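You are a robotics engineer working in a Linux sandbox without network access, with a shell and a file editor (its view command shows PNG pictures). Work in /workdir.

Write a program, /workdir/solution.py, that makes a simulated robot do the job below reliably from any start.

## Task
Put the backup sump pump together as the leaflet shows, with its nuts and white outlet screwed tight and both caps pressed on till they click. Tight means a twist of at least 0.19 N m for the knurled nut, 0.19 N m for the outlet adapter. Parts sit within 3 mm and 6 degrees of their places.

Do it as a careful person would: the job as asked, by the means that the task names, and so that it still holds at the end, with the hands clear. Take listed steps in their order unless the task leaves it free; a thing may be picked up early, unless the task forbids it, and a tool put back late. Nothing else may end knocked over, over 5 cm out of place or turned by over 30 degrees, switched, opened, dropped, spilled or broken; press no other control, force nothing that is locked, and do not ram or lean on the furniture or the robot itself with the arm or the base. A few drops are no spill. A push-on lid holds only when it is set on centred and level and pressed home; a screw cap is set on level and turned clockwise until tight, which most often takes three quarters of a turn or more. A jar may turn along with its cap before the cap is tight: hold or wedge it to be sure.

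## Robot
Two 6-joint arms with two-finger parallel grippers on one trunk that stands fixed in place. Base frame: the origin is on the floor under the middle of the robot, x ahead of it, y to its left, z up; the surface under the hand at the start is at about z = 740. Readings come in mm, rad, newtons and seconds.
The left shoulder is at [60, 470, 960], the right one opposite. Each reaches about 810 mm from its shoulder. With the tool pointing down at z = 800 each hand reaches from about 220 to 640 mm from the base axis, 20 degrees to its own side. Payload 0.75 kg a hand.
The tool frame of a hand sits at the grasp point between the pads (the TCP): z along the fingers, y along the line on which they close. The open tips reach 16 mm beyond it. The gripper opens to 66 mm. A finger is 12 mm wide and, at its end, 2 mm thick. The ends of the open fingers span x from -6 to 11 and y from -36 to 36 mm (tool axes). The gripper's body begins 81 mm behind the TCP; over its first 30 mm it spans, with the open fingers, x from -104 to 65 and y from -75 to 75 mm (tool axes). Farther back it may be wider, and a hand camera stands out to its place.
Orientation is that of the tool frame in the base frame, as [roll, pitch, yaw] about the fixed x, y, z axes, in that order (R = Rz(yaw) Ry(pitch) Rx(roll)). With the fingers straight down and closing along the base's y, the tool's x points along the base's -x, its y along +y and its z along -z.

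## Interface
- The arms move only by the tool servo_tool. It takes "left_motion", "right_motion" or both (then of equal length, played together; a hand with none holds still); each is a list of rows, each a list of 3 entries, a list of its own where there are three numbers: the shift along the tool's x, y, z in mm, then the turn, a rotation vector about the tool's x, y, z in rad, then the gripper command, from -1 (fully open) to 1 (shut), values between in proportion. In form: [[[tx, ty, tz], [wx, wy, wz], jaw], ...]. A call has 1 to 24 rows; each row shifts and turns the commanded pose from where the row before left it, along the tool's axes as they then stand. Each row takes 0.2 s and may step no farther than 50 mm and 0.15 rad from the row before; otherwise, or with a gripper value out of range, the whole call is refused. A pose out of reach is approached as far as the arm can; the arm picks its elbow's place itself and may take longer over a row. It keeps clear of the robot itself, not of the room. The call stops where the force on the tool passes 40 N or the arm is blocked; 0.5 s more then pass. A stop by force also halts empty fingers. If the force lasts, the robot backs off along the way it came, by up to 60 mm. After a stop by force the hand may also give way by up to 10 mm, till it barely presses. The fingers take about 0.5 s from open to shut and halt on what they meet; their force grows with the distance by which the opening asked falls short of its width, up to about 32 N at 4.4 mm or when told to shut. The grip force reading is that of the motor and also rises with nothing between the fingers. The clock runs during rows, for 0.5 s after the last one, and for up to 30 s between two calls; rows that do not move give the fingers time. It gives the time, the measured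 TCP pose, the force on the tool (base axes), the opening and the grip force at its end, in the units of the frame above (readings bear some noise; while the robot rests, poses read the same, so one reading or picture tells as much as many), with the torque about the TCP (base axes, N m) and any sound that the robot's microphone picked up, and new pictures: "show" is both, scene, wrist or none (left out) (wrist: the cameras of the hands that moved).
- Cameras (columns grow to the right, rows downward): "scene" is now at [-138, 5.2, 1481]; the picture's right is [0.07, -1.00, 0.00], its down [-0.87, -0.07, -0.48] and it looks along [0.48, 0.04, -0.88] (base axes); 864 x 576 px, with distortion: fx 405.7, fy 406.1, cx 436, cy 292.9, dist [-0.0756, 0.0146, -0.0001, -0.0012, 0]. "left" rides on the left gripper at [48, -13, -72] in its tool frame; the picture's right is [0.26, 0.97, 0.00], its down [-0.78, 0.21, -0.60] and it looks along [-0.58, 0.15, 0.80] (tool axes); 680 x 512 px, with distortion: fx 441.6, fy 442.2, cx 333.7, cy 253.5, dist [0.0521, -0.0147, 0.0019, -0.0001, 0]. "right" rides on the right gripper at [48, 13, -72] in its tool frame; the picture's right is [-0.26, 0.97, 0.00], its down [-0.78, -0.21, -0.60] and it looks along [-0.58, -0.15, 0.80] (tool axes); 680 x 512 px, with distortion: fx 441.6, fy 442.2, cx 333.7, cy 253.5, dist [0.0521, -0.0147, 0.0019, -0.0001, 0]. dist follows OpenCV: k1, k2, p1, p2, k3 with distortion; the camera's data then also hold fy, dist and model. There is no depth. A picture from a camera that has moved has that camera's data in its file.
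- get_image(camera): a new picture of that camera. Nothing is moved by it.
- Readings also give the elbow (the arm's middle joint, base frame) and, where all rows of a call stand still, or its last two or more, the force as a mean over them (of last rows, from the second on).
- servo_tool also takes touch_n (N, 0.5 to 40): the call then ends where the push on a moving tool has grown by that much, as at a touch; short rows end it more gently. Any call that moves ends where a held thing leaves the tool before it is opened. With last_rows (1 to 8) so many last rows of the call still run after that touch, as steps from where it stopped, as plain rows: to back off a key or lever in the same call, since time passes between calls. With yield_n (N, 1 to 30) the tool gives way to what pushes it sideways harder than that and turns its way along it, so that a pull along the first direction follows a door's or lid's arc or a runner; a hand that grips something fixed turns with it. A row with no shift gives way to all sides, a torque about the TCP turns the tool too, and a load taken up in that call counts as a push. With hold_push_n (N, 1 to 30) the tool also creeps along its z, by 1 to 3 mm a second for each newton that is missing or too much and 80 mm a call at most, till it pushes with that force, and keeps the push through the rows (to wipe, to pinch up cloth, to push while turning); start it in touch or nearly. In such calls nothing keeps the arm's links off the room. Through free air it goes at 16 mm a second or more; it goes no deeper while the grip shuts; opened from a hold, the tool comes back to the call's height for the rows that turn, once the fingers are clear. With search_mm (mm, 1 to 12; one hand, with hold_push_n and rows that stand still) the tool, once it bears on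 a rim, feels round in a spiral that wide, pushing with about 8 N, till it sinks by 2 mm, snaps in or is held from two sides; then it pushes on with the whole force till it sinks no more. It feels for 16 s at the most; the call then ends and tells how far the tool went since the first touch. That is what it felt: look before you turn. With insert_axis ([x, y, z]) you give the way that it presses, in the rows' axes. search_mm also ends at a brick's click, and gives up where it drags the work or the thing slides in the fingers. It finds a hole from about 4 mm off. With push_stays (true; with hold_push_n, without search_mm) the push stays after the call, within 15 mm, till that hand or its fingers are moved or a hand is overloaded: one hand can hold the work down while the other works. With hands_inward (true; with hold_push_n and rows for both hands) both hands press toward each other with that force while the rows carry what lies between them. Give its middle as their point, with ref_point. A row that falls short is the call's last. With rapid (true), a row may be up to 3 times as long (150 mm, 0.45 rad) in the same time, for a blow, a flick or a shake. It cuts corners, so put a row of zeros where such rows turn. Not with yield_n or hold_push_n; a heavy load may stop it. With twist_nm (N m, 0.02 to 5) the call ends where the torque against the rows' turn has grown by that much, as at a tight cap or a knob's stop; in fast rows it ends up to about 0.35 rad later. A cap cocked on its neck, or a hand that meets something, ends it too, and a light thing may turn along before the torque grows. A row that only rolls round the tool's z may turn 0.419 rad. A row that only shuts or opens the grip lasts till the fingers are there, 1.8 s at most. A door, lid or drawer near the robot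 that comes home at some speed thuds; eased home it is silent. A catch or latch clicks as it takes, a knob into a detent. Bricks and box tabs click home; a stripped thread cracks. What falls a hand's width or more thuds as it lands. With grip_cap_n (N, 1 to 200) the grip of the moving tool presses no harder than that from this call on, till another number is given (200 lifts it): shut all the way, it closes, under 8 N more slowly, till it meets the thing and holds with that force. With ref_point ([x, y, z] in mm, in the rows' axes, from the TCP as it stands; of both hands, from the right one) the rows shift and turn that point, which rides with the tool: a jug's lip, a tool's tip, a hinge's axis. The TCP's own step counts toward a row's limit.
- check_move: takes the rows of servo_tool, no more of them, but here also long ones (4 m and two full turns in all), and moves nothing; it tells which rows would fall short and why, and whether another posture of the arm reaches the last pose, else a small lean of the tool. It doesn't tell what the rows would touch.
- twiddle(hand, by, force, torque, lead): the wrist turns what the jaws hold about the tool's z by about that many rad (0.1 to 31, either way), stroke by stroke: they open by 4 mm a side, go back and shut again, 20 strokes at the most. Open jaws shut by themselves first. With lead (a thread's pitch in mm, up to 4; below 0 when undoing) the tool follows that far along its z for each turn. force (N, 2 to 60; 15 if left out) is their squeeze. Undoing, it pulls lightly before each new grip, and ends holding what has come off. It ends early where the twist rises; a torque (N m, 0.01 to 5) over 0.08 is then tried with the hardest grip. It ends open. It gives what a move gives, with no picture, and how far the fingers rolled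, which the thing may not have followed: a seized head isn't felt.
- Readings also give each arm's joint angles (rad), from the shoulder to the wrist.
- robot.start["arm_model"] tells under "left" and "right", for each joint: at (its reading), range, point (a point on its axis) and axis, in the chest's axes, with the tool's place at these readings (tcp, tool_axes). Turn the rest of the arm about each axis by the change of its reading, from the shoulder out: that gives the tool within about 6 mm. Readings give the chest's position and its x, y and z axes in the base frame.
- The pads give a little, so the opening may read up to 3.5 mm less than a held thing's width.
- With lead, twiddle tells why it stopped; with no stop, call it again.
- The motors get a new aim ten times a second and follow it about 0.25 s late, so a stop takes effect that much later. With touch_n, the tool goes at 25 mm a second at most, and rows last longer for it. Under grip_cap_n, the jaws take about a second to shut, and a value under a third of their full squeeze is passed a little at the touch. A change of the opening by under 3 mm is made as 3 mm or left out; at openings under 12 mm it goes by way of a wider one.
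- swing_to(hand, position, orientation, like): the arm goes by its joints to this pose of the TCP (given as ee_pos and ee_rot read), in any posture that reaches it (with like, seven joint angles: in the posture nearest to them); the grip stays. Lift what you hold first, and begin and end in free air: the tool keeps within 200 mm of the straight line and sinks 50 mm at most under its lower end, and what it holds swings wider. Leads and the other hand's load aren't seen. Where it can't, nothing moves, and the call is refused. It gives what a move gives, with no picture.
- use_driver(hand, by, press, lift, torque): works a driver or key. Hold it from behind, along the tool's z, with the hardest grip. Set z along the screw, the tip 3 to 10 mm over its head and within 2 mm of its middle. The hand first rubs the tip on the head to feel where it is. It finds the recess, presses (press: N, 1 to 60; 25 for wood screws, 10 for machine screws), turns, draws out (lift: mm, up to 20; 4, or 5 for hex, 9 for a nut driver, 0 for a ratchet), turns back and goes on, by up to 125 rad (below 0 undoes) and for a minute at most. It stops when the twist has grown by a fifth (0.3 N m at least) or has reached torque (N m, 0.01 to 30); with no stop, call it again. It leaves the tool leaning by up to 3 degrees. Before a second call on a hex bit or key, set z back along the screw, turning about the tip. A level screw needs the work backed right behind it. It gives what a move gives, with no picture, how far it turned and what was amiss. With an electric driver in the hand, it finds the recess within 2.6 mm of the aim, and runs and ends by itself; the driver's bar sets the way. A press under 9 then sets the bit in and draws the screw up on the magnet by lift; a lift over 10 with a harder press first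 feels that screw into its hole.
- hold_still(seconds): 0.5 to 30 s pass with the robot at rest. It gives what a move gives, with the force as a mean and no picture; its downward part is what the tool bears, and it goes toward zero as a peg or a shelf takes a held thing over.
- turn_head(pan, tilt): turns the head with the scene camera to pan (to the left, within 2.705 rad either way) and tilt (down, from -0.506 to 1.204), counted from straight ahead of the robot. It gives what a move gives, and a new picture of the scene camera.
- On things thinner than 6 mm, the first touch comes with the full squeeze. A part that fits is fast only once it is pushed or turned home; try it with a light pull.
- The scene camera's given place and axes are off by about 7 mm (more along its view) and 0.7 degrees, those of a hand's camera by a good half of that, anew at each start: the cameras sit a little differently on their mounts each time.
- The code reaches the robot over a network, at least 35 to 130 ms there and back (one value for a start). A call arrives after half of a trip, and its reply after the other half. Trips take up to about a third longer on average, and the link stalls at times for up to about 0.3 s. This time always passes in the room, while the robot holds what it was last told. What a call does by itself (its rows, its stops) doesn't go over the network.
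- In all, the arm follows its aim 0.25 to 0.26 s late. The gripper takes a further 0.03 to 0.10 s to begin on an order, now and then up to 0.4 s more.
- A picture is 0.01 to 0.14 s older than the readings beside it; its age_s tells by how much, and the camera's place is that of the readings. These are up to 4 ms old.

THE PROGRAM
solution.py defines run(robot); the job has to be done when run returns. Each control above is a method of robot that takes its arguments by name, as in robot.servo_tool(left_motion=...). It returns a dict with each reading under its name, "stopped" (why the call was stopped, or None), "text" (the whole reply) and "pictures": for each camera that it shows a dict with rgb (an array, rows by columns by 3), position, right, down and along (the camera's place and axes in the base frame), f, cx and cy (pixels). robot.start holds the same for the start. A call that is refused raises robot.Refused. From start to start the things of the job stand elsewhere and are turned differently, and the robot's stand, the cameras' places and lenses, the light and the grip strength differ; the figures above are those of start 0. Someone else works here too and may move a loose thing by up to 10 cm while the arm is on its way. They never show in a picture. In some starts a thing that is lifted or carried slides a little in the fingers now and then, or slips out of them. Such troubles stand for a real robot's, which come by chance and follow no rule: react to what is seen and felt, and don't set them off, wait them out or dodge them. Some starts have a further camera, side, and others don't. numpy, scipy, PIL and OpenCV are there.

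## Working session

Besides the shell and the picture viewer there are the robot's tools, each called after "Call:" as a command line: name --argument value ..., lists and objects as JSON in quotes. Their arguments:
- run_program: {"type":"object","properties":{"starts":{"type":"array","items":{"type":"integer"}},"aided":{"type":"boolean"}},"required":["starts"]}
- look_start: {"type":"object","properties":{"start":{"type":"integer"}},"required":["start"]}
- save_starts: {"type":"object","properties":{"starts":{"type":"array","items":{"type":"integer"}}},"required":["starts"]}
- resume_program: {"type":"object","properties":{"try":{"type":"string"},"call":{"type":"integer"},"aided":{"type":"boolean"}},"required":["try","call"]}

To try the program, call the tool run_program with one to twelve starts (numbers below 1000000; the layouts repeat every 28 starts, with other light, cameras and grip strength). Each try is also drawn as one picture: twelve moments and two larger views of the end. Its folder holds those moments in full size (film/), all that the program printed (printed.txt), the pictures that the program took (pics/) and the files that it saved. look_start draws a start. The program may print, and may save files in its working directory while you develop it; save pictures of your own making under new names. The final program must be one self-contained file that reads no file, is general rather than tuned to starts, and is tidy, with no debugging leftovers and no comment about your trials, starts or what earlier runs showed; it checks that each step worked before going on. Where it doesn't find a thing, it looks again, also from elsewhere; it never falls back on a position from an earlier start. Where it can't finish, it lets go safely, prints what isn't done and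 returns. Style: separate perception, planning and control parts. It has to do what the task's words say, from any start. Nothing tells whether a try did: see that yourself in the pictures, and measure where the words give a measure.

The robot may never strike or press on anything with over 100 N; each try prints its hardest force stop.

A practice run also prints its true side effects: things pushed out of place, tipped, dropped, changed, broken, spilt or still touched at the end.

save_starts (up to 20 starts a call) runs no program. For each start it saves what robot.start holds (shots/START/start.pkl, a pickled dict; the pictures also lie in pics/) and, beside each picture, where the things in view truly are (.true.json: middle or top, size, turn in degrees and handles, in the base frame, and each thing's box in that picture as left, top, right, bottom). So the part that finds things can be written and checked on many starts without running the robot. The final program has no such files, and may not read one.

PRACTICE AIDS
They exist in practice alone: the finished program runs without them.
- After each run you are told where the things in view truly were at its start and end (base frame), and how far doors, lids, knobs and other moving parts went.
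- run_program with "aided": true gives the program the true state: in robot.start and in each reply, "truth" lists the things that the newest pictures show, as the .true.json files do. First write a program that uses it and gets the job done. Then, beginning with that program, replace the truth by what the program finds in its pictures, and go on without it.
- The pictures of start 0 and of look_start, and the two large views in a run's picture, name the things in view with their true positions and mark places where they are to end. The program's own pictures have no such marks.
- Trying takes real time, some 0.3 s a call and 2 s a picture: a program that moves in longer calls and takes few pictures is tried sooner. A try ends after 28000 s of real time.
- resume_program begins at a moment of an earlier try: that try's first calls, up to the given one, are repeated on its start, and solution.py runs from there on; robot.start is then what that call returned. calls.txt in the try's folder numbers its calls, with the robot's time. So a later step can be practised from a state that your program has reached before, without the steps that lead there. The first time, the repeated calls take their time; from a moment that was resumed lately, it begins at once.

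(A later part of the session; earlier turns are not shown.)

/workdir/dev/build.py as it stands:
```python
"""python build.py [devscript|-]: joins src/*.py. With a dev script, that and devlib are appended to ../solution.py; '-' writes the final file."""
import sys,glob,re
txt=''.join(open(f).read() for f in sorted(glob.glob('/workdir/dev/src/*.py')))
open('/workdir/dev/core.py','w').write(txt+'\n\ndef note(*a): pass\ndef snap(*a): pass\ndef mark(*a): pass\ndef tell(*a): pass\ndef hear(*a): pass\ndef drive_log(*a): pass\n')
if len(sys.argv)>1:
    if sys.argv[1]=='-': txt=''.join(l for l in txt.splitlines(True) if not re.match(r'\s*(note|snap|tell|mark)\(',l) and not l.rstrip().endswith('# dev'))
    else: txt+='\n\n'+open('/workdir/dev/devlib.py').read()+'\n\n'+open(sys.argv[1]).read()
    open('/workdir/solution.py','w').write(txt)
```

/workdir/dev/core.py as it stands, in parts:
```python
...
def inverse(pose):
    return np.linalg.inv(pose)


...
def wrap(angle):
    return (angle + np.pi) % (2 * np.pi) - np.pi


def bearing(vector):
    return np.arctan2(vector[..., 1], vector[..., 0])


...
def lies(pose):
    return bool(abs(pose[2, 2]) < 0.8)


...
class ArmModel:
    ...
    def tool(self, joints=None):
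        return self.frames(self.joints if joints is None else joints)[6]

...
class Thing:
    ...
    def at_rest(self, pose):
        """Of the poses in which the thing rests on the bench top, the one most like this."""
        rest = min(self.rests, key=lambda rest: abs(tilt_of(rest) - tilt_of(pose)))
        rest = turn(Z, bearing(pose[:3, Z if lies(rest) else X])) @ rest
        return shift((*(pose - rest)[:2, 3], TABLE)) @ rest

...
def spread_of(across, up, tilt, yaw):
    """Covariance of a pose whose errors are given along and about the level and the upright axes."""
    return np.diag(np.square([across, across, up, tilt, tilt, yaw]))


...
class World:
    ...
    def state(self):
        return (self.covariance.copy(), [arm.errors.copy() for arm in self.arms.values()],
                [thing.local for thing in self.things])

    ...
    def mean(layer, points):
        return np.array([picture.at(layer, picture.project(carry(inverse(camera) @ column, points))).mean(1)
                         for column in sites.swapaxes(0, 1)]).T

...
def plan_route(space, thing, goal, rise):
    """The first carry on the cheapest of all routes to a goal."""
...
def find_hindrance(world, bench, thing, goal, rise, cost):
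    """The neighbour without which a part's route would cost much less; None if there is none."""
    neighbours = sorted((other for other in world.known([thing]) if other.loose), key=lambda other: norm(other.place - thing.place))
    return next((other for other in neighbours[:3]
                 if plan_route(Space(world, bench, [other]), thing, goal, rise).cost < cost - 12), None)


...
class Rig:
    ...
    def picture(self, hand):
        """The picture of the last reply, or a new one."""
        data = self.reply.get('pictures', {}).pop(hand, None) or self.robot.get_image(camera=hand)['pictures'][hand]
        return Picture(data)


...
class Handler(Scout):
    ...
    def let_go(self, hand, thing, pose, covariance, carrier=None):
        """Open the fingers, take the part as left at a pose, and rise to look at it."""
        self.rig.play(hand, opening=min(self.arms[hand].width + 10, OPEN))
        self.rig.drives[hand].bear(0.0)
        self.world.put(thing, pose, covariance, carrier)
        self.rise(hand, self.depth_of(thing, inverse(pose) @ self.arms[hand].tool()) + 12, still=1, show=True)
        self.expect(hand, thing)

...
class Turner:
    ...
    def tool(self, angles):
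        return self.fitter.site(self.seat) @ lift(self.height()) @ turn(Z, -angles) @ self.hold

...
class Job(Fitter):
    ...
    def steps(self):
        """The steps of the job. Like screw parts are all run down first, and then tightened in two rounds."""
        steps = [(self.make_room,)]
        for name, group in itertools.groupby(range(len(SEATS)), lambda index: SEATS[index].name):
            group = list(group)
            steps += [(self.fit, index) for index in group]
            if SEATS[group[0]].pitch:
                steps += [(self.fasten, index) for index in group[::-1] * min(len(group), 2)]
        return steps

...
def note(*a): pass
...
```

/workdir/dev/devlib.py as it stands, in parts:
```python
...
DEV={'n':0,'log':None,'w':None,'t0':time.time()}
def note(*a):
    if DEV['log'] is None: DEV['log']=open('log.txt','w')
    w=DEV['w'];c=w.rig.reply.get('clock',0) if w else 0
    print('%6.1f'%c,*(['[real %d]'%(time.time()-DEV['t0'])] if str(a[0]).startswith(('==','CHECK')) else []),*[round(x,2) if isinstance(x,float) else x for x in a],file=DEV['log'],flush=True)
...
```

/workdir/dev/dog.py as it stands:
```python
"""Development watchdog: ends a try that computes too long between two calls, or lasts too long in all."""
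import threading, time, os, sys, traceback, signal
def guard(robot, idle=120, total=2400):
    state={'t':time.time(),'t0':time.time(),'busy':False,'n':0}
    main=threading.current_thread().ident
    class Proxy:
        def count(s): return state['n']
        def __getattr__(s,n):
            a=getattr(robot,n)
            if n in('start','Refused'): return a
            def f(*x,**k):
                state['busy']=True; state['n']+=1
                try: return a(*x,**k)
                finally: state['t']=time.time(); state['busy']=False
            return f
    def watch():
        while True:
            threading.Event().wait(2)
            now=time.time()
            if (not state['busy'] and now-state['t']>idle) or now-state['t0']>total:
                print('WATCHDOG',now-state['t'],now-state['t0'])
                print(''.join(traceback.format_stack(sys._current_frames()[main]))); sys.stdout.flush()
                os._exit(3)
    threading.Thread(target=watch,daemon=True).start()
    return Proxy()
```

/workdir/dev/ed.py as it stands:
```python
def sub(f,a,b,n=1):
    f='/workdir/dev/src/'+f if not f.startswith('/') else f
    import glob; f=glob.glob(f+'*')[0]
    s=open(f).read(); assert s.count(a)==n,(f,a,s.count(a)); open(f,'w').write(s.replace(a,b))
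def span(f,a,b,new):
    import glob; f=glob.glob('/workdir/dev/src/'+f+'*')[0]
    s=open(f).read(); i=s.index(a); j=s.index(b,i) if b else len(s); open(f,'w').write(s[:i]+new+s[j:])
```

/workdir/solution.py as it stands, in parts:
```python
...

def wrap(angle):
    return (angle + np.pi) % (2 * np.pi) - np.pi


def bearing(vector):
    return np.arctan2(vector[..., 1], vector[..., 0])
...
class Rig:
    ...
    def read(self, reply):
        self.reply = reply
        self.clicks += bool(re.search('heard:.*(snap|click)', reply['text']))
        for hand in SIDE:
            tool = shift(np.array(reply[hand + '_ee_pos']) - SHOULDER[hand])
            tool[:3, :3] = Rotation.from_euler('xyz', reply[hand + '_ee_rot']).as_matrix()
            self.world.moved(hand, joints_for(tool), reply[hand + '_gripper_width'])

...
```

```bash
cd /workdir/dev; python build.py; time OMP_NUM_THREADS=1 python t18.py all 2>&1 | cut -c1-220 | tail -32
```

```text
12 [572.   9.] -> [481. 138.]  [nut left 0.0] [stop left 0.4] l112 l139 l165 l111 l113 l114 1.9s
     sha:r48=9 imp:l0=0 rin:l0=19 mot:l27=9 nut:r40=3(l100/0) nut:r40=5(l80/10) nut:l0=0(l120/0) pop:r0>l0=2 ada:r0>l0=0(l140/0) ris:r0>l0=0 rod:r27=5 bum:r27=4 flo:l27=1 cap:l29=4 sto:l18=2 3s
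13 [522.  20.] -> [408.  33.]  [adapter right 0.2] r-159 r-132 l130 l156 l155 1.6s
     sha:r10=1 imp:l0=0 rin:l0=19 mot:l27=7 nut:l27=2(l120/0) nut:l0=0(l100/0) nut:r18=1(r100/0) pop:r18=3 ada:r0=0(r140/0) ris:r10=1 rod:r75H12 bum:r44=6 flo:r34=2 cap:l0=1 sto:r34=3 4s
14 [523.  28.] -> [430.  85.]  l136 l162 l135 l161 0.5s
     sha:r27=2 imp:l0=0 rin:l0=19 mot:l44=8 nut:l10=0(l120/0) nut:r44=4(l100/0) nut:r10=1(l120/0) pop:r40=5 ada:r0=1(r140/0) ris:r34=3 rod:r75H12 bum:l14=4 flo:r10>l0=0 cap:l0=1 sto:r0>l0=0 5s
15 [524.  93.] -> [453. 135.]  [nut left 0.0] l140 l140 l166 0.7s
     sha:r40=7 imp:l0=0 rin:l0=18 mot:l44=10 nut:l0=0(l120/0) nut:l0=0(l100/0) nut:l0=0(l120/0) pop:r18=3 ada:r18=2(l140/10) ris:r18=1 rod:r75H12 bum:l18=4 flo:r18>l0=0 cap:l0=1 sto:r0>l0=0 4s
16 [583. -45.] -> [382.  28.]  [nut left 0.4] [nut right 1.6] [nut left 0.2] [stop left 2.4] r-166 r-165 r-164 r-163 l127 l127 l127 l127 l153 4.8s
     sha:r18=1 imp:l0=0 rin:l0=18 mot:l27=11 nut:r18=2(l80/10) nut:l0=0(l100/0) nut:l0=0(l120/0) pop:r0=2 ada:r14=1(r140/0) ris:r0=0 rod:r75H12 bum:r40>l44=5 flo:r29>l27=4 cap:l44=9 sto:l0=0 5s
17 [509.  49.] -> [442.  96.]  l136 l136 l162 0.3s
     sha:r27=3 imp:l0=0 rin:l0=19 mot:l27=7 nut:l10=0(l120/0) nut:r0>l0=0(l100/0) nut:l0=0(l120/0) pop:r10=2 ada:r10=1(r140/0) ris:r10=1 rod:r75H12 bum:r40>l18=4 flo:r10>l18=1 cap:l0=1 sto:r0>l0=0 5s
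18 [503.  95.] -> [457. 163.]  [bumper left 0.9] l113 l114 l142 0.7s
     sha:r54=11 imp:l18=1 rin:l0=19 mot:l18=3 nut:l18=1(l120/0) nut:l0=1(l100/0) nut:r34=2(l120/0) pop:l10=2 ada:r27=2(l140/0) ris:r29=2 rod:r75H12 bum:l14=4 flo:r40>l0=0 cap:l0=1 sto:l0=0 5s
19 [502.  87.] -> [432. 131.]  l139 l139 l165 0.3s
     sha:r40=6 imp:l0=0 rin:l0=19 mot:l14=13 nut:l0=1(l120/0) nut:l34=3(l100/0) nut:l0=0(l120/0) pop:r10=3 ada:r40=4(l140/0) ris:r18=1 rod:r44H13 bum:r0>l14=4 flo:r0>l0=0 cap:l0=1 sto:l0=0 5s
20 [595.  62.] -> [478. 156.]  l168 l167 l166 l113 l114 l115 0.4s
     sha:r54=15 imp:l0=0 rin:l0=19 mot:l27=7 nut:l10=1(l120/0) nut:l27=2(l100/0) nut:l0=0(l120/0) pop:{rod 24}{right bench 20}{lean65 q[ 0.65  1.08  0.96 -1.23  1.27  1.96] at [ 344. -382.]}r34=4 ada:r27=2(l140/10) ris:r
21 [603. 105.] -> [465. 130.]  [nut left 0.0] l172 l170 l169 l168 l167 0.8s
     sha:r40=7 imp:l0=0 rin:l0=19 mot:l27=8 nut:l10=0(l120/0) nut:r18>l0=0(l100/0) nut:l0=0(l120/0) pop:r18=3 ada:r27=2(l100/10) ris:r29=2 rod:r75H12 bum:l44=5 flo:r0>l0=0 cap:l10=2 sto:r0>l0=0 5s
22 [629. 106.] -> [480. 174.]  [nut left 0.2] [nut left 0.0] [nut left 0.0] l147 l147 l147 l173 l172 l144 1.7s
     sha:r54H24 imp:l0=0 rin:l0=18 mot:l44=12 nut:l0=0(l120/0) nut:l0=0(l100/0) nut:l0=0(l120/0) pop:{rod inf}{right bench 21}{lean45 q[ 0.54  1.    0.9  -0.79  0.8   1.24] at [ 496. -112.]}r48=9 ada:r27=2(l140/0) ris:r4
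23 [518. 146.] -> [473. 178.]  [bumper left 1.1] l144 l144 0.7s
     sha:r63H16 imp:l0=0 rin:l0=19 mot:l18=3 nut:l0=0(l120/0) nut:l0=0(l100/0) nut:r40=3(l120/0) pop:l10=2 ada:r29=3(l140/0) ris:l18=1 rod:r75H12 bum:l44=4 flo:r10>l0=0 cap:l0=1 sto:r27>l0=0 6s
24 [449.  92.] -> [409. 131.]  l135 l135 0.2s
     sha:r34=6 imp:l27=2 rin:l0=19 mot:l29=5 nut:r40>l0=0(l100/0) nut:l10=1(l120/0) nut:r44=3(l120/0) pop:l40=6 ada:r0>l0=0(l140/0) ris:r0>l10=0 rod:r18=5 bum:l18=4 flo:r27=2 cap:l0=1 sto:r27=2 3s
25 [484.  49.] -> [454.  95.]  l109 l136 0.2s
     sha:r34=5 imp:l0=0 rin:l0=19 mot:l44=8 nut:l10=1(l75/0) nut:r44=5(l100/0) nut:l0=1(l120/0) pop:r10=3 ada:r10=1(r140/10) ris:r14=1 rod:r75H12 bum:r34>l14=4 flo:r40>l0=0 cap:l0=1 sto:r0>l0=0 5s
26 [583.  38.] -> [455.  84.]  [riser right 0.0] [nut left 0.0] l166 l165 l164 r-129 l108 l135 1.8s
     sha:r27=3 imp:l0=0 rin:l0=19 mot:l34=16 nut:l10=1(l75/10) nut:l0=0(l100/0) nut:l0=0(l120/0) pop:r27=21 ada:r10=1(r140/0) ris:r10=0 rod:r75H12 bum:r34>l14=4 flo:r0>l18=1 cap:l0=1 sto:r0>l0=0 5s
27 [485. 159.] -> [463. 176.]  l143 0.1s
     sha:l48=8 imp:l0=0 rin:l0=19 mot:l27=4 nut:l10=1(l120/0) nut:l0=0(l100/0) nut:l10=1(l120/0) pop:l10=2 ada:l0=1(l140/0) ris:r29=3 rod:r75H12 bum:r10>l14=4 flo:r0>l0=0 cap:l18=2 sto:r0>l0=0 5s
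real	2m59.287s
user	2m53.743s
sys	0m0.336s
```

```bash
cd /workdir/dev; (OMP_NUM_THREADS=1 python t18.py all > /tmp/t18.txt 2>&1 &) ; grep -n -A2 'Refused as refusal' src/60_control.py; awk 'length>135{print FILENAME":"FNR": "$0}' src/*.py | grep -v -E 'note\(|snap\('; sed -n 1,25p /workdir/solution.py | head -5; cat src/20_parts.py | head -175
```

```text
128:        except self.robot.Refused as refusal:
129-            note('REFUSED', refusal)
130-            drive.aim = joints
--
144:            except self.robot.Refused as refusal:
145-                self.anchor(hand)
146-                raise Setback(f'a move was refused ({refusal})')
src/40_world.py:285:                 trials.append((trial[0].quality * min(1, trial[0].count / measured[0].count + 0.15) if trial else 0, self.state(), trial))
src/45_bench.py:138:     score = np.clip(brightness[0] - brightness[1], 0, 0.3).mean(1) + 0.2 * np.exp(-((brightness[0] - picture.bench[0] - 0.3) / 0.15) ** 2).mean(1)
src/50_plan.py:79:             for x, y, _, radius, low, high in shape.solids for z in np.linspace(low, high, 1 + lies(pose) * int(2 + (high - low) / 25))]
src/50_plan.py:296:     On the way it may be set down at sites, which have such a table of costs each. The route may also stop at the first sites, the ends.
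src/60_control.py:163:         record = dict(hand=hand, start=arm.joints, aim0=drive.aim, way0=drive.way, path=path, learnt=drive.learnt.copy(), load=drive.load, free=free, still=options.get('still', 0), rapid=options.get('rapid'))  # dev
src/60_control.py:165:         drive_log(dict(record, done=done, aim=drive.aim, way=drive.way, end=arm.joints, reply={k: v for k, v in self.reply.items() if k.startswith(hand) or k == 'clock'}))  # dev
src/70_skills.py:251:         self.let_go(hand, thing, thing.at_rest(thing.pose), spread_of(4.0, 0.4, 0.01, 0.08) if lies(site) else spread_of(2.0, 0.3, 0.003, 0.03))
src/80_job.py:30:                 hindrance = leg.cost > (60 if thing.fallen else 21) and find_hindrance(self.world, self.bench, thing, goal, rise, leg.cost)
src/80_job.py:232:         return self.sweep / 2 - wrap(bearing((inverse(self.tool(self.sweep / 2) @ inverse(self.hold)) @ self.arm.tool() @ inverse(self.hold))[:3, 0]))
src/80_job.py:279:             self.parts[index] = spare[0] if len(spare) == 1 else min(spare, key=lambda thing: plan_route(space, thing, goal, rise).cost)
"""Assemble the backup sump pump with two soft arms and their hand cameras.

The file has five parts: geometry, the parts of the pump, perception, planning and control.
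Lengths are in mm and angles in rad; a pose is a 4 x 4 matrix.
"""


# ======================================================================================
# The parts of the pump
# ======================================================================================

MATERIALS = ('table', 'wood', 'mirror', 'dark', 'steel', 'brass', 'white', 'grey', 'green', 'yellow', 'red', 'orange',
             'blue')
MIRROR, STEEL = MATERIALS.index('mirror'), MATERIALS.index('steel')


class Shape:
    """A rigid thing made of upright bodies of revolution and of boxes.

    A body is (x, y, profile). Its profile names materials and lists (radius, height) corners, from the
    bottom round the outside to the top. A box is (low corner, high corner, yaw, material). The solids are
    upright tubes (x, y, inner radius, outer radius, bottom, top) that stand in for it in collision checks.
    """

    def __init__(self, *bodies, boxes=(), solids=None):
        faces, rims = [], []
        for x, y, profile in bodies:
            corners, material = [], 0
            for entry in profile:
                if isinstance(entry, str):
                    material = MATERIALS.index(entry)
                else:
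                    corners.append((*entry, material))
            faces += [(x, y, *a[:2], *b) for a, b in zip(corners, corners[1:])]
            normals = [unit(np.array([b[1] - a[1], a[0] - b[0]])) for a, b in zip(corners, corners[1:])]
            for corner, below, above in zip(corners, normals[:1] + normals, normals + normals[-1:]):
                if corner[0] > 0 and (below @ above < 0.99 or below is above):
                    rims.append((x, y, *corner[:2], *unit(below + above)))
        self.faces, self.rims = np.array(faces, float).reshape(-1, 7), np.array(rims, float).reshape(-1, 6)
        self.boxes = [(np.array(low, float), np.array(high, float), turn(Z, yaw)[:3, :3]) for low, high, yaw, _ in boxes]
        self.materials = np.array([face[6] for face in faces] + [MATERIALS.index(box[3]) for box in boxes])
        self.hull = self.outline(np.array([0.0, 0.0, 1e4]), 8.0)[0]
        self.height, self.radius = self.hull[:, 2].max(), norm(self.hull[:, :2]).max()
        self.solids = np.array(solids or [(0, 0, 0, self.radius, 0, self.height)], float)
        self.round = len(bodies) == 1 and not boxes

    def resting(self, tilt):
        """The pose in which the shape rests on a level top at a tilt, with its middle over the origin."""
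        lowest = (self.rims[:, 2:4] @ (-np.sin(tilt), np.cos(tilt))).min() if tilt else 0.0
        return shift((-self.height / 2 * np.sin(tilt), 0, -lowest)) @ turn(Y, tilt)

    def seen_at(self, tilt):
        """The shape as it looks at a tilt: polished faces mirror the bench top, unless they are turned up."""
        if tilt < 0.6 or not self.round:
            return self
        _, _, r0, z0, r1, z1, _ = self.faces.T
        turned_up = unit(np.c_[np.abs(z1 - z0), r0 - r1]) @ (np.sin(tilt), np.cos(tilt)) > 0.6
        shape = copy(self)
        shape.materials = np.where(np.isin(self.materials, (MIRROR, STEEL)), np.where(turned_up, STEEL, MIRROR), self.materials)
        return shape

    def distance(self, points):
        """Signed distance of points from the solids."""
        x, y, z = np.moveaxis(points.astype(np.float32), -1, 0)[..., None]
        cx, cy, inner, outer, low, high = self.solids.astype(np.float32).T
        radius = np.hypot(x - cx, y - cy)
        across = np.maximum(radius - outer, np.where(inner > 0, inner - radius, -np.inf))
        return corner_distance(across, np.maximum(z - high, low - z)).min(-1)

    def cast(self, origin, rays):
        """Distance along each ray to the shape (infinite for a miss) and the face that it meets."""
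        x, y, r0, z0, r1, z1, _ = self.faces.T
        ox, oy, (dx, dy, dz) = origin[0] - x, origin[1] - y, rays.T[:, :, None]
        flat = z0 == z1
        with np.errstate(all='ignore'):
            slope = np.where(flat, 0, (r1 - r0) / (z1 - z0))
            radius = r0 + slope * (origin[2] - z0)
            a, b = dx * dx + dy * dy - (slope * dz) ** 2, ox * dx + oy * dy - radius * slope * dz
            root = np.sqrt(b * b - a * (ox * ox + oy * oy - radius * radius))
            depth = np.full(a.shape, np.inf)
            for t in ((-b - root) / a, (-b + root) / a):
                z = origin[2] + t * dz
                depth = np.where(~flat & (t > 0) & ((z - z0) * (z - z1) <= 0) & (t < depth), t, depth)
            t = (z0 - origin[2]) / dz
            radius = np.hypot(ox + t * dx, oy + t * dy)
            depth = np.where(flat & (t > 0) & ((radius - r0) * (radius - r1) <= 0), t, depth)
            for low, high, axes in self.boxes:
                a, b = (low - origin @ axes) / (rays @ axes), (high - origin @ axes) / (rays @ axes)
                near, far = np.minimum(a, b).max(1), np.maximum(a, b).min(1)
                depth = np.c_[depth, np.where((near < far) & (near > 0), near, np.inf)]
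        return depth.min(1), depth.argmin(1)

    def outline(self, eye, step):
        """Points, tangents and outward normals of all lines that may show as edges from the eye."""
        lines = []

        def add(points, tangents, normals):
            lines.append(np.hstack(np.broadcast_arrays(points, tangents, normals)))

        def add_straight(start, end, normal):
            count = max(1, int(norm(end - start) / step))
            add(start + np.outer((np.arange(count) + 0.5) / count, end - start), unit(end - start), normal)

        for x, y, radius, z, outward, upward in self.rims:
            count = int(np.clip(2 * np.pi * radius / step, 8, 120))
            radial = heading((np.arange(count) + 0.5) * 2 * np.pi / count)
            add((x, y, z) + radius * radial, np.cross(UP, radial), outward * radial + upward * UP)
        for x, y, r0, z0, r1, z1, _ in self.faces:
            outward, upward = unit(np.array([z1 - z0, r0 - r1]))
            sight = eye - (x, y, z0)
            if outward > 0.2 and z1 - z0 > 0.7 * step:
                cosine = (r0 - upward * sight[2] / outward) / max(norm(sight[:2]), 1e-6)
                for radial in heading(bearing(sight) + np.arccos(cosine) * np.array([-1, 1])) if abs(cosine) < 1 else ():
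                    add_straight((x, y, z0) + r0 * radial, (x, y, z1) + r1 * radial, outward * radial + upward * UP)
        for low, high, axes in self.boxes:
            for a, b in itertools.combinations(np.array(list(itertools.product((0, 1), repeat=3))), 2):
                if np.abs(a - b).sum() == 1:
                    add_straight(axes @ np.where(a, high, low), axes @ np.where(b, high, low), axes @ unit(a + b - 1.0))
        return np.hsplit(np.vstack(lines), 3)


def lathe(*profile, solids=None):
    return Shape((0, 0, profile), solids=solids)


STUD_ANGLES = np.radians([90, 210, 330])
STUDS = 64 * heading(STUD_ANGLES)[:, :2]
OUTLET, SOCKET = (118.0, 0.0), (-116.0, 0.0)
PINS = ((-8.0, 0.0), (8.0, 0.0))
PLAIN = ('shaft', 'rack')
IN_RACK = {'shaft': (60.0, 0.0, 4.0), 'rod': (-60.0, 0.0, 4.0)}
# The tilts in degrees at which a part that has fallen over may come to rest.
FALLEN_TILTS = {'shaft': [90], 'impeller': [119], 'nut': [90, 180], 'poppet': [107], 'adapter': [90, 180], 'riser': [90],
                'rod': [91], 'bumper': [90], 'float': [90], 'cap': [90, 180], 'stop': [90, 180]}

SHAPES = {
    'housing': Shape(
        (0, 0, ['dark', (0, 0), (73, 0), (76, 3), (76, 43), (74, 46), (44, 46), (44, 50), (41, 50), (41, 22),
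                (4.5, 22), (4.5, 2)]),
        (*OUTLET, ['dark', (0, 0), (25, 0), (25, 50), (19.6, 50), 'brass', (19.6, 60), (17.8, 62), (14.7, 62),
                   (14.7, 42), 'dark', (9, 42), (9, 10)]),
        (*SOCKET, ['dark', (0, 0), (15, 0), (15, 30), (6.5, 30), (4.7, 28.5), (4.7, 5)]),
        *[(x, y, ['dark', (2.8, 46), (2.8, 70), 'steel', (2.8, 83), (2, 84), (0, 84)]) for x, y in STUDS],
        boxes=[((70, -15, 0), (98, 15, 30), 0, 'dark'), ((-105, -9, 0), (-70, 9, 17), 0, 'dark')],
        solids=[(0, 0, 0, 76, 0, 22), (0, 0, 41, 76, 0, 46), (0, 0, 41, 44, 0, 50), (85, 0, 0, 17, 0, 30),
                (*OUTLET, 0, 25, 0, 42), (*OUTLET, 14.7, 25, 0, 50), (*OUTLET, 14.7, 19.6, 0, 62),
                (*SOCKET, 0, 15, 0, 30), (-82, 0, 0, 10, 0, 17), (-95, 0, 0, 10, 0, 17),
                *[(x, y, 0, 3, 0, 84) for x, y in STUDS]]),
    'shaft': lathe('mirror', (0, 0), (2.7, 0), (4, 1.5), (4, 74.5), 'steel', (2.7, 76), (0, 76)),
    'impeller': lathe('yellow', (4.3, 0), (38, 0), (38, 3), (12, 3), (12, 18), 'mirror', (12, 34), 'dark', (12, 49.5),
                      (10, 52), (4.3, 52), (4.3, 0), solids=[(0, 0, 0, 38, 0, 14), (0, 0, 0, 12, 0, 52)]),
    'ring': lathe('red', (45.7, 0), (53, 0), (53, 6), (45.7, 6), (45.7, 0), solids=[(0, 0, 45.7, 53, 0, 6)]),
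    'motor': Shape(
        (0, 0, ['green', (0, 0), (55, 0), (55, 5.5), (28, 5.5), (28, 60), (26, 62), (20, 62), 'dark', (20, 67), (0, 67)]),
        *[(x, y, ['green', (3.3, 0), (10, 0), (10, 20), (3.3, 20), 'dark', (3.3, 0)]) for x, y in STUDS],
        *[(x, y, ['brass', (2.9, 67), (2.9, 73), (0, 73)]) for x, y in PINS],
        solids=[(0, 0, 0, 55, 0, 12), (0, 0, 0, 28, 0, 62), (0, 0, 0, 20, 0, 67), (0, 0, 0, 11, 0, 73),
                *[(x, y, 0, 10, 0, 20) for x, y in STUDS]]),
    'nut': lathe('mirror', (3, 0), (8, 0), (8, 3.9), (12, 3.9), (12, 16.6), 'steel', (3, 16.6), 'dark', (3, 0)),
    'poppet': lathe('blue', (0, 0), (6.3, 0), (6.3, 8), (13.4, 8), (13.4, 12), (5.9, 12), (5.9, 37), (5, 38), (0, 38),
                    solids=[(0, 0, 0, 13.4, 0, 12), (0, 0, 0, 5.9, 0, 38)]),
    'adapter': lathe('white', (20, 0), (25.8, 0), (25.8, 24), (21.5, 24), (21.5, 47), (18, 47), (17, 45.5), (17, 25),
                     (10.7, 25), 'dark', (10.7, 12), solids=[(0, 0, 0, 25.8, 0, 24), (0, 0, 0, 21.5, 0, 47)]),
    'riser': lathe('grey', (13, 0), (15.5, 0), (16.7, 1.2), (16.7, 78.8), (15.5, 80), (13, 80), (13, 0)),
    'rod': lathe('brass', (0, 0), (2.7, 0), (4, 1.5), (4, 18), (6.2, 18), (6.2, 21), (4, 21), (4, 133.5), (2.7, 135),
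                 (0, 135), solids=[(0, 0, 0, 4, 0, 135), (0, 0, 0, 6.2, 18, 21)]),
    'bumper': lathe('dark', (4.3, 0), (11, 0), (11, 14), (4.3, 14), (4.3, 0)),
    'float': lathe('orange', (5.5, 0), (19, 0), (24, 5), (24, 45), (19, 50), (5.5, 50), (5.5, 0)),
    'cap': lathe('dark', (0, 0), (24.7, 0), (24.7, 17), (20, 20), (0, 20)),
    'stop': lathe('red', (0, 0), (10.4, 0), (10.4, 15.5), (8, 19), (0, 19)),
    'rack': Shape(
        *[(x, 0, ['dark', (radius, 22.05), (0, 22.05)]) for x, radius in ((-60, 4.5), (0, 7), (60, 4.5))],
        boxes=[((-85, -20, 21.5), (85, 20, 22), 0, 'wood'), ((-85, -20, 0), (85, 20, 21.5), 0, 'table')],
        solids=[(x, 0, 0, 23, 0, 22) for x in np.linspace(-70, 70, 7)]),
}
```

```bash
cd /workdir/dev; cp core.py /tmp/core_before.py; python - <<'E'
from ed import *
sub('60',"        except self.robot.Refused as refusal:\n            note('REFUSED', refusal)\n","        except self.robot.Refused:\n            note('REFUSED')\n")
sub('80',"for name, group in itertools","for _, group in itertools")
sub('40',"                trials.append((trial[0].quality * min(1, trial[0].count / measured[0].count + 0.15) if trial else 0, self.state(), trial))\n",
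"                quality = trial[0].quality * min(1, trial[0].count / measured[0].count + 0.15) if trial else 0\n                trials.append((quality, self.state(), trial))\n")
sub('45',"    score = np.clip(brightness[0] - brightness[1], 0, 0.3).mean(1) + 0.2 * np.exp(-((brightness[0] - picture.bench[0] - 0.3) / 0.15) ** 2).mean(1)\n",
"    score = (np.clip(brightness[0] - brightness[1], 0, 0.3).mean(1)\n             + 0.2 * np.exp(-((brightness[0] - picture.bench[0] - 0.3) / 0.15) ** 2).mean(1))\n")
sub('50',"for x, y, _, radius, low, high in shape.solids for z in np.linspace(low, high, 1 + lies","for x, y, _, radius, low, high in shape.solids\n            for z in np.linspace(low, high, 1 + lies")
sub('50',"    On the way it may be set down at sites, which have such a table of costs each. The route may also stop at the first sites, the ends.\n",
"    On the way it may be set down at sites, which have such a table of costs each. The route may also stop at the\n    first sites, the ends.\n")
sub('70',"        self.let_go(hand, thing, thing.at_rest(thing.pose), spread_of(4.0, 0.4, 0.01, 0.08) if lies(site) else spread_of(2.0, 0.3, 0.003, 0.03))\n",
"        covariance = spread_of(4.0, 0.4, 0.01, 0.08) if lies(site) else spread_of(2.0, 0.3, 0.003, 0.03)\n        self.let_go(hand, thing, thing.at_rest(thing.pose), covariance)\n")
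sub('80',"                hindrance = leg.cost > (60 if thing.fallen else 21) and find_hindrance(","                awkward = leg.cost > (60 if thing.fallen else 21)\n                hindrance = awkward and find_hindrance(")
sub('80',"        return self.sweep / 2 - wrap(bearing((inverse(self.tool(self.sweep / 2) @ inverse(self.hold)) @ self.arm.tool() @ inverse(self.hold))[:3, 0]))\n",
"        from_middle = self.hold @ inverse(self.tool(self.sweep / 2)) @ self.arm.tool() @ inverse(self.hold)\n        return self.sweep / 2 - bearing(from_middle[:3, 0])\n")
sub('80',"            self.parts[index] = spare[0] if len(spare) == 1 else min(spare, key=lambda thing: plan_route(space, thing, goal, rise).cost)\n",
"            if len(spare) > 1:\n                spare.sort(key=lambda thing: plan_route(space, thing, goal, rise).cost)\n            self.parts[index] = spare[0]\n")
E
grep -c 'wrap(' src/*.py; sleep 170; cut -c1-200 /tmp/t18.txt | head -24; grep -c inf /tmp/t18.txt
```

```text
src/00_head.py:0
src/10_geometry.py:1
src/20_parts.py:0
src/30_vision.py:0
src/40_world.py:0
src/45_bench.py:0
src/50_plan.py:0
src/60_control.py:0
src/70_skills.py:0
src/80_job.py:0
0 [445. -24.] -> [376.  64.]  [nut left 0.1] l127 l127 l127 l127 0.8s
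     sha:r18=1 imp:l0=0 rin:l0=19 mot:l27=7 nut:r10=1(l115/0) nut:r40=3(l120/0) nut:l0=0(l105/0) pop:r40=6 ada:r40=3(l140/0) ris:r44=3 rod:r0=0 bum:l18=4 flo:r0=0 cap:l10=1 sto:r0=0 2s
1 [476.  40.] -> [418. 100.]  l134 l134 l134 0.2s
     sha:r27=3 imp:l0=0 rin:l0=19 mot:l44=6 nut:l0=0(l120/0) nut:r0>l0=0(l100/0) nut:r10=1(l120/0) pop:r0=2 ada:r0=1(r140/0) ris:r10=1 rod:r75H12 bum:l14=4 flo:l0=0 cap:l44=6 sto:l29=3 4s
2 [524. 112.] -> [427. 160.]  [bumper left 0.8] l168 l167 l139 l139 0.8s
     sha:r48=8 imp:l0=0 rin:l0=19 mot:l10=2 nut:l29=3(l120/0) nut:l0=0(l100/0) nut:l18=1(l120/0) pop:l18=3 ada:r18=2(l140/0) ris:r18=3 rod:r75H12 bum:l14=4 flo:r0>l0=0 cap:l0=1 sto:r0>l0=0 4s
3 [414.  86.] -> [414.  86.]  0.0s
     sha:r27=2 imp:l0=0 rin:l0=19 mot:l29=4 nut:l0=1(l120/0) nut:r0>l0=0(l100/0) nut:l0=0(l120/0) pop:r10=2 ada:r0=0(r140/0) ris:r0=0 rod:r63H13 bum:r0>l14=4 flo:r18>l0=0 cap:l0=1 sto:l14=1 4s
4 [546. 139.] -> [494. 202.]  l119 l120 l148 0.2s
     sha:r44H15 imp:l0=0 rin:l0=19 mot:l18=3 nut:l40=3(l120/0) nut:l27=2(l100/0) nut:l34=3(l120/0) pop:r40=5 ada:l10=1(l140/0) ris:r44=3 rod:r63H13 bum:r0>l14=4 flo:r0>l0=0 cap:l0=1 sto:l27=2 5s
5 [516. 117.] -> [450. 168.]  [nut left 0.5] l142 l142 l142 0.7s
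     sha:r54=12 imp:l0=0 rin:l0=19 mot:l18=3 nut:l34=3(l120/0) nut:l0=0(l100/0) nut:l0=0(l120/0) pop:r29=4 ada:r34=2(l140/0) ris:l18=1 rod:r75H12 bum:r0>l14=4 flo:r0>l0=0 cap:l29=4 sto:l34=3 5s
6 [513.  69.] -> [450. 125.]  [nut left 0.5] l138 l138 l138 0.7s
     sha:r40=6 imp:l0=0 rin:l0=19 mot:l27=7 nut:l27=2(l100/0) nut:l10=1(l120/0) nut:l0=0(l120/0) pop:{rod inf}{right bench 23}{lean55 q[ 0.67  0.97  1.07 -1.11  1.01  1.78] at [ 436. -154.]}r34>l0=2 a
7 [526.  72.] -> [441. 145.]  l139 l139 l139 l139 0.3s
     sha:r40=7 imp:l0=0 rin:l0=19 mot:l14=14 nut:l0=0(l120/0) nut:l10=0(l100/0) nut:r27=2(l120/0) pop:r18=3 ada:r18=2(l140/0) ris:r18=1 rod:r75H12 bum:r27>l14=4 flo:r0>l0=0 cap:l0=1 sto:l34=3 4s
8 [505. 120.] -> [439. 172.]  [nut left 0.4] l141 l141 l141 0.7s
     sha:r54=11 imp:l0=0 rin:l0=19 mot:l10=3 nut:l0=0(l120/0) nut:l34=3(l100/0) nut:r34=3(l120/0) pop:l10=2 ada:r27=2(l140/0) ris:r27=2 rod:r63H13 bum:l40=12 flo:r0>l0=0 cap:l0=1 sto:l10=1 4s
9 [520. 141.] -> [470. 162.]  l144 l170 0.2s
     sha:r54=12 imp:l0=0 rin:l0=19 mot:l0=5 nut:l0=0(l100/0) nut:l0=0(l120/0) nut:l27=2(l120/0) pop:r0>l0=2 ada:l0=0(l140/0) ris:r0>l0=0 rod:r27=5 bum:l18=4 flo:r27=2 cap:l0=1 sto:l18=1 3s
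10 [578.  56.] -> [404. 137.]  [bumper left 0.8] [nut left 0.0] [nut left 0.6] [nut left 0.4] l141 l141 l141 l167 l166 l164 l163 2.3s
     sha:r34=5 imp:l0=0 rin:l0=19 mot:l29=7 nut:l0=0(l120/0) nut:l14=1(l100/0) nut:l10=0(l120/0) pop:r10=2 ada:r10=1(l140/0) ris:l18=1 rod:r44H13 bum:l14=4 flo:r0>l10=1 cap:l44=9 sto:r18>l0=0 5s
11 [510. 148.] -> [487. 164.]  l144 0.1s
     sha:r63H17 imp:l0=0 rin:l0=19 mot:l0=8 nut:l10=1(l120/0) nut:l0=0(l100/0) nut:l0=0(l120/0) pop:r27=4 ada:r40=5(l140/0) ris:l27=2 rod:r75H12 bum:r27>l14=4 flo:r0>l0=0 cap:l0=1 sto:r0>l0=0 5s
2
```

```bash
cd /workdir/dev; python - <<'E'
from ed import *
sub('10',"def wrap(angle):\n    return (angle + np.pi) % (2 * np.pi) - np.pi\n\n\n","")
s=open('devlib.py').read();open('devlib.py','w').write(s.replace("def note(*a):","def wrap(a): return (a+np.pi)%(2*np.pi)-np.pi\ndef note(*a):",1))
s=open('build.py').read();open('build.py','w').write(s.replace("def note(*a): pass\\n","def note(*a): pass\\ndef wrap(a): return (a+np.pi)%(2*np.pi)-np.pi\\n",1))
E
python build.py -; cd /workdir; cp solution.py dev/final_a.py; cat > dev/lint.py <<'E'
import ast,re,builtins,symtable
s=open('/workdir/solution.py').read();t=ast.parse(s);g={};exec(compile(s,'solution','exec'),g)
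def walk(tb):
    for x in tb.get_symbols():
        if x.is_global() and x.is_referenced() and x.get_name() not in g and not hasattr(builtins,x.get_name()): print('undefined',x.get_name(),tb.get_name())
    for c in tb.get_children(): walk(c)
walk(symtable.symtable(s,'s','exec'))
print(len(s.splitlines()),'lines, longest',max(map(len,s.splitlines())), re.findall(r'.*(?:\bnote\b|\bsnap\(|\btell\(|\bhear\(|drive_log|# dev|open\(|pickle).*',s))
E
python dev/lint.py
```

```text
undefined hand top
undefined side top
undefined x top
undefined y top
undefined radius top
undefined name top
2750 lines, longest 135 []
```

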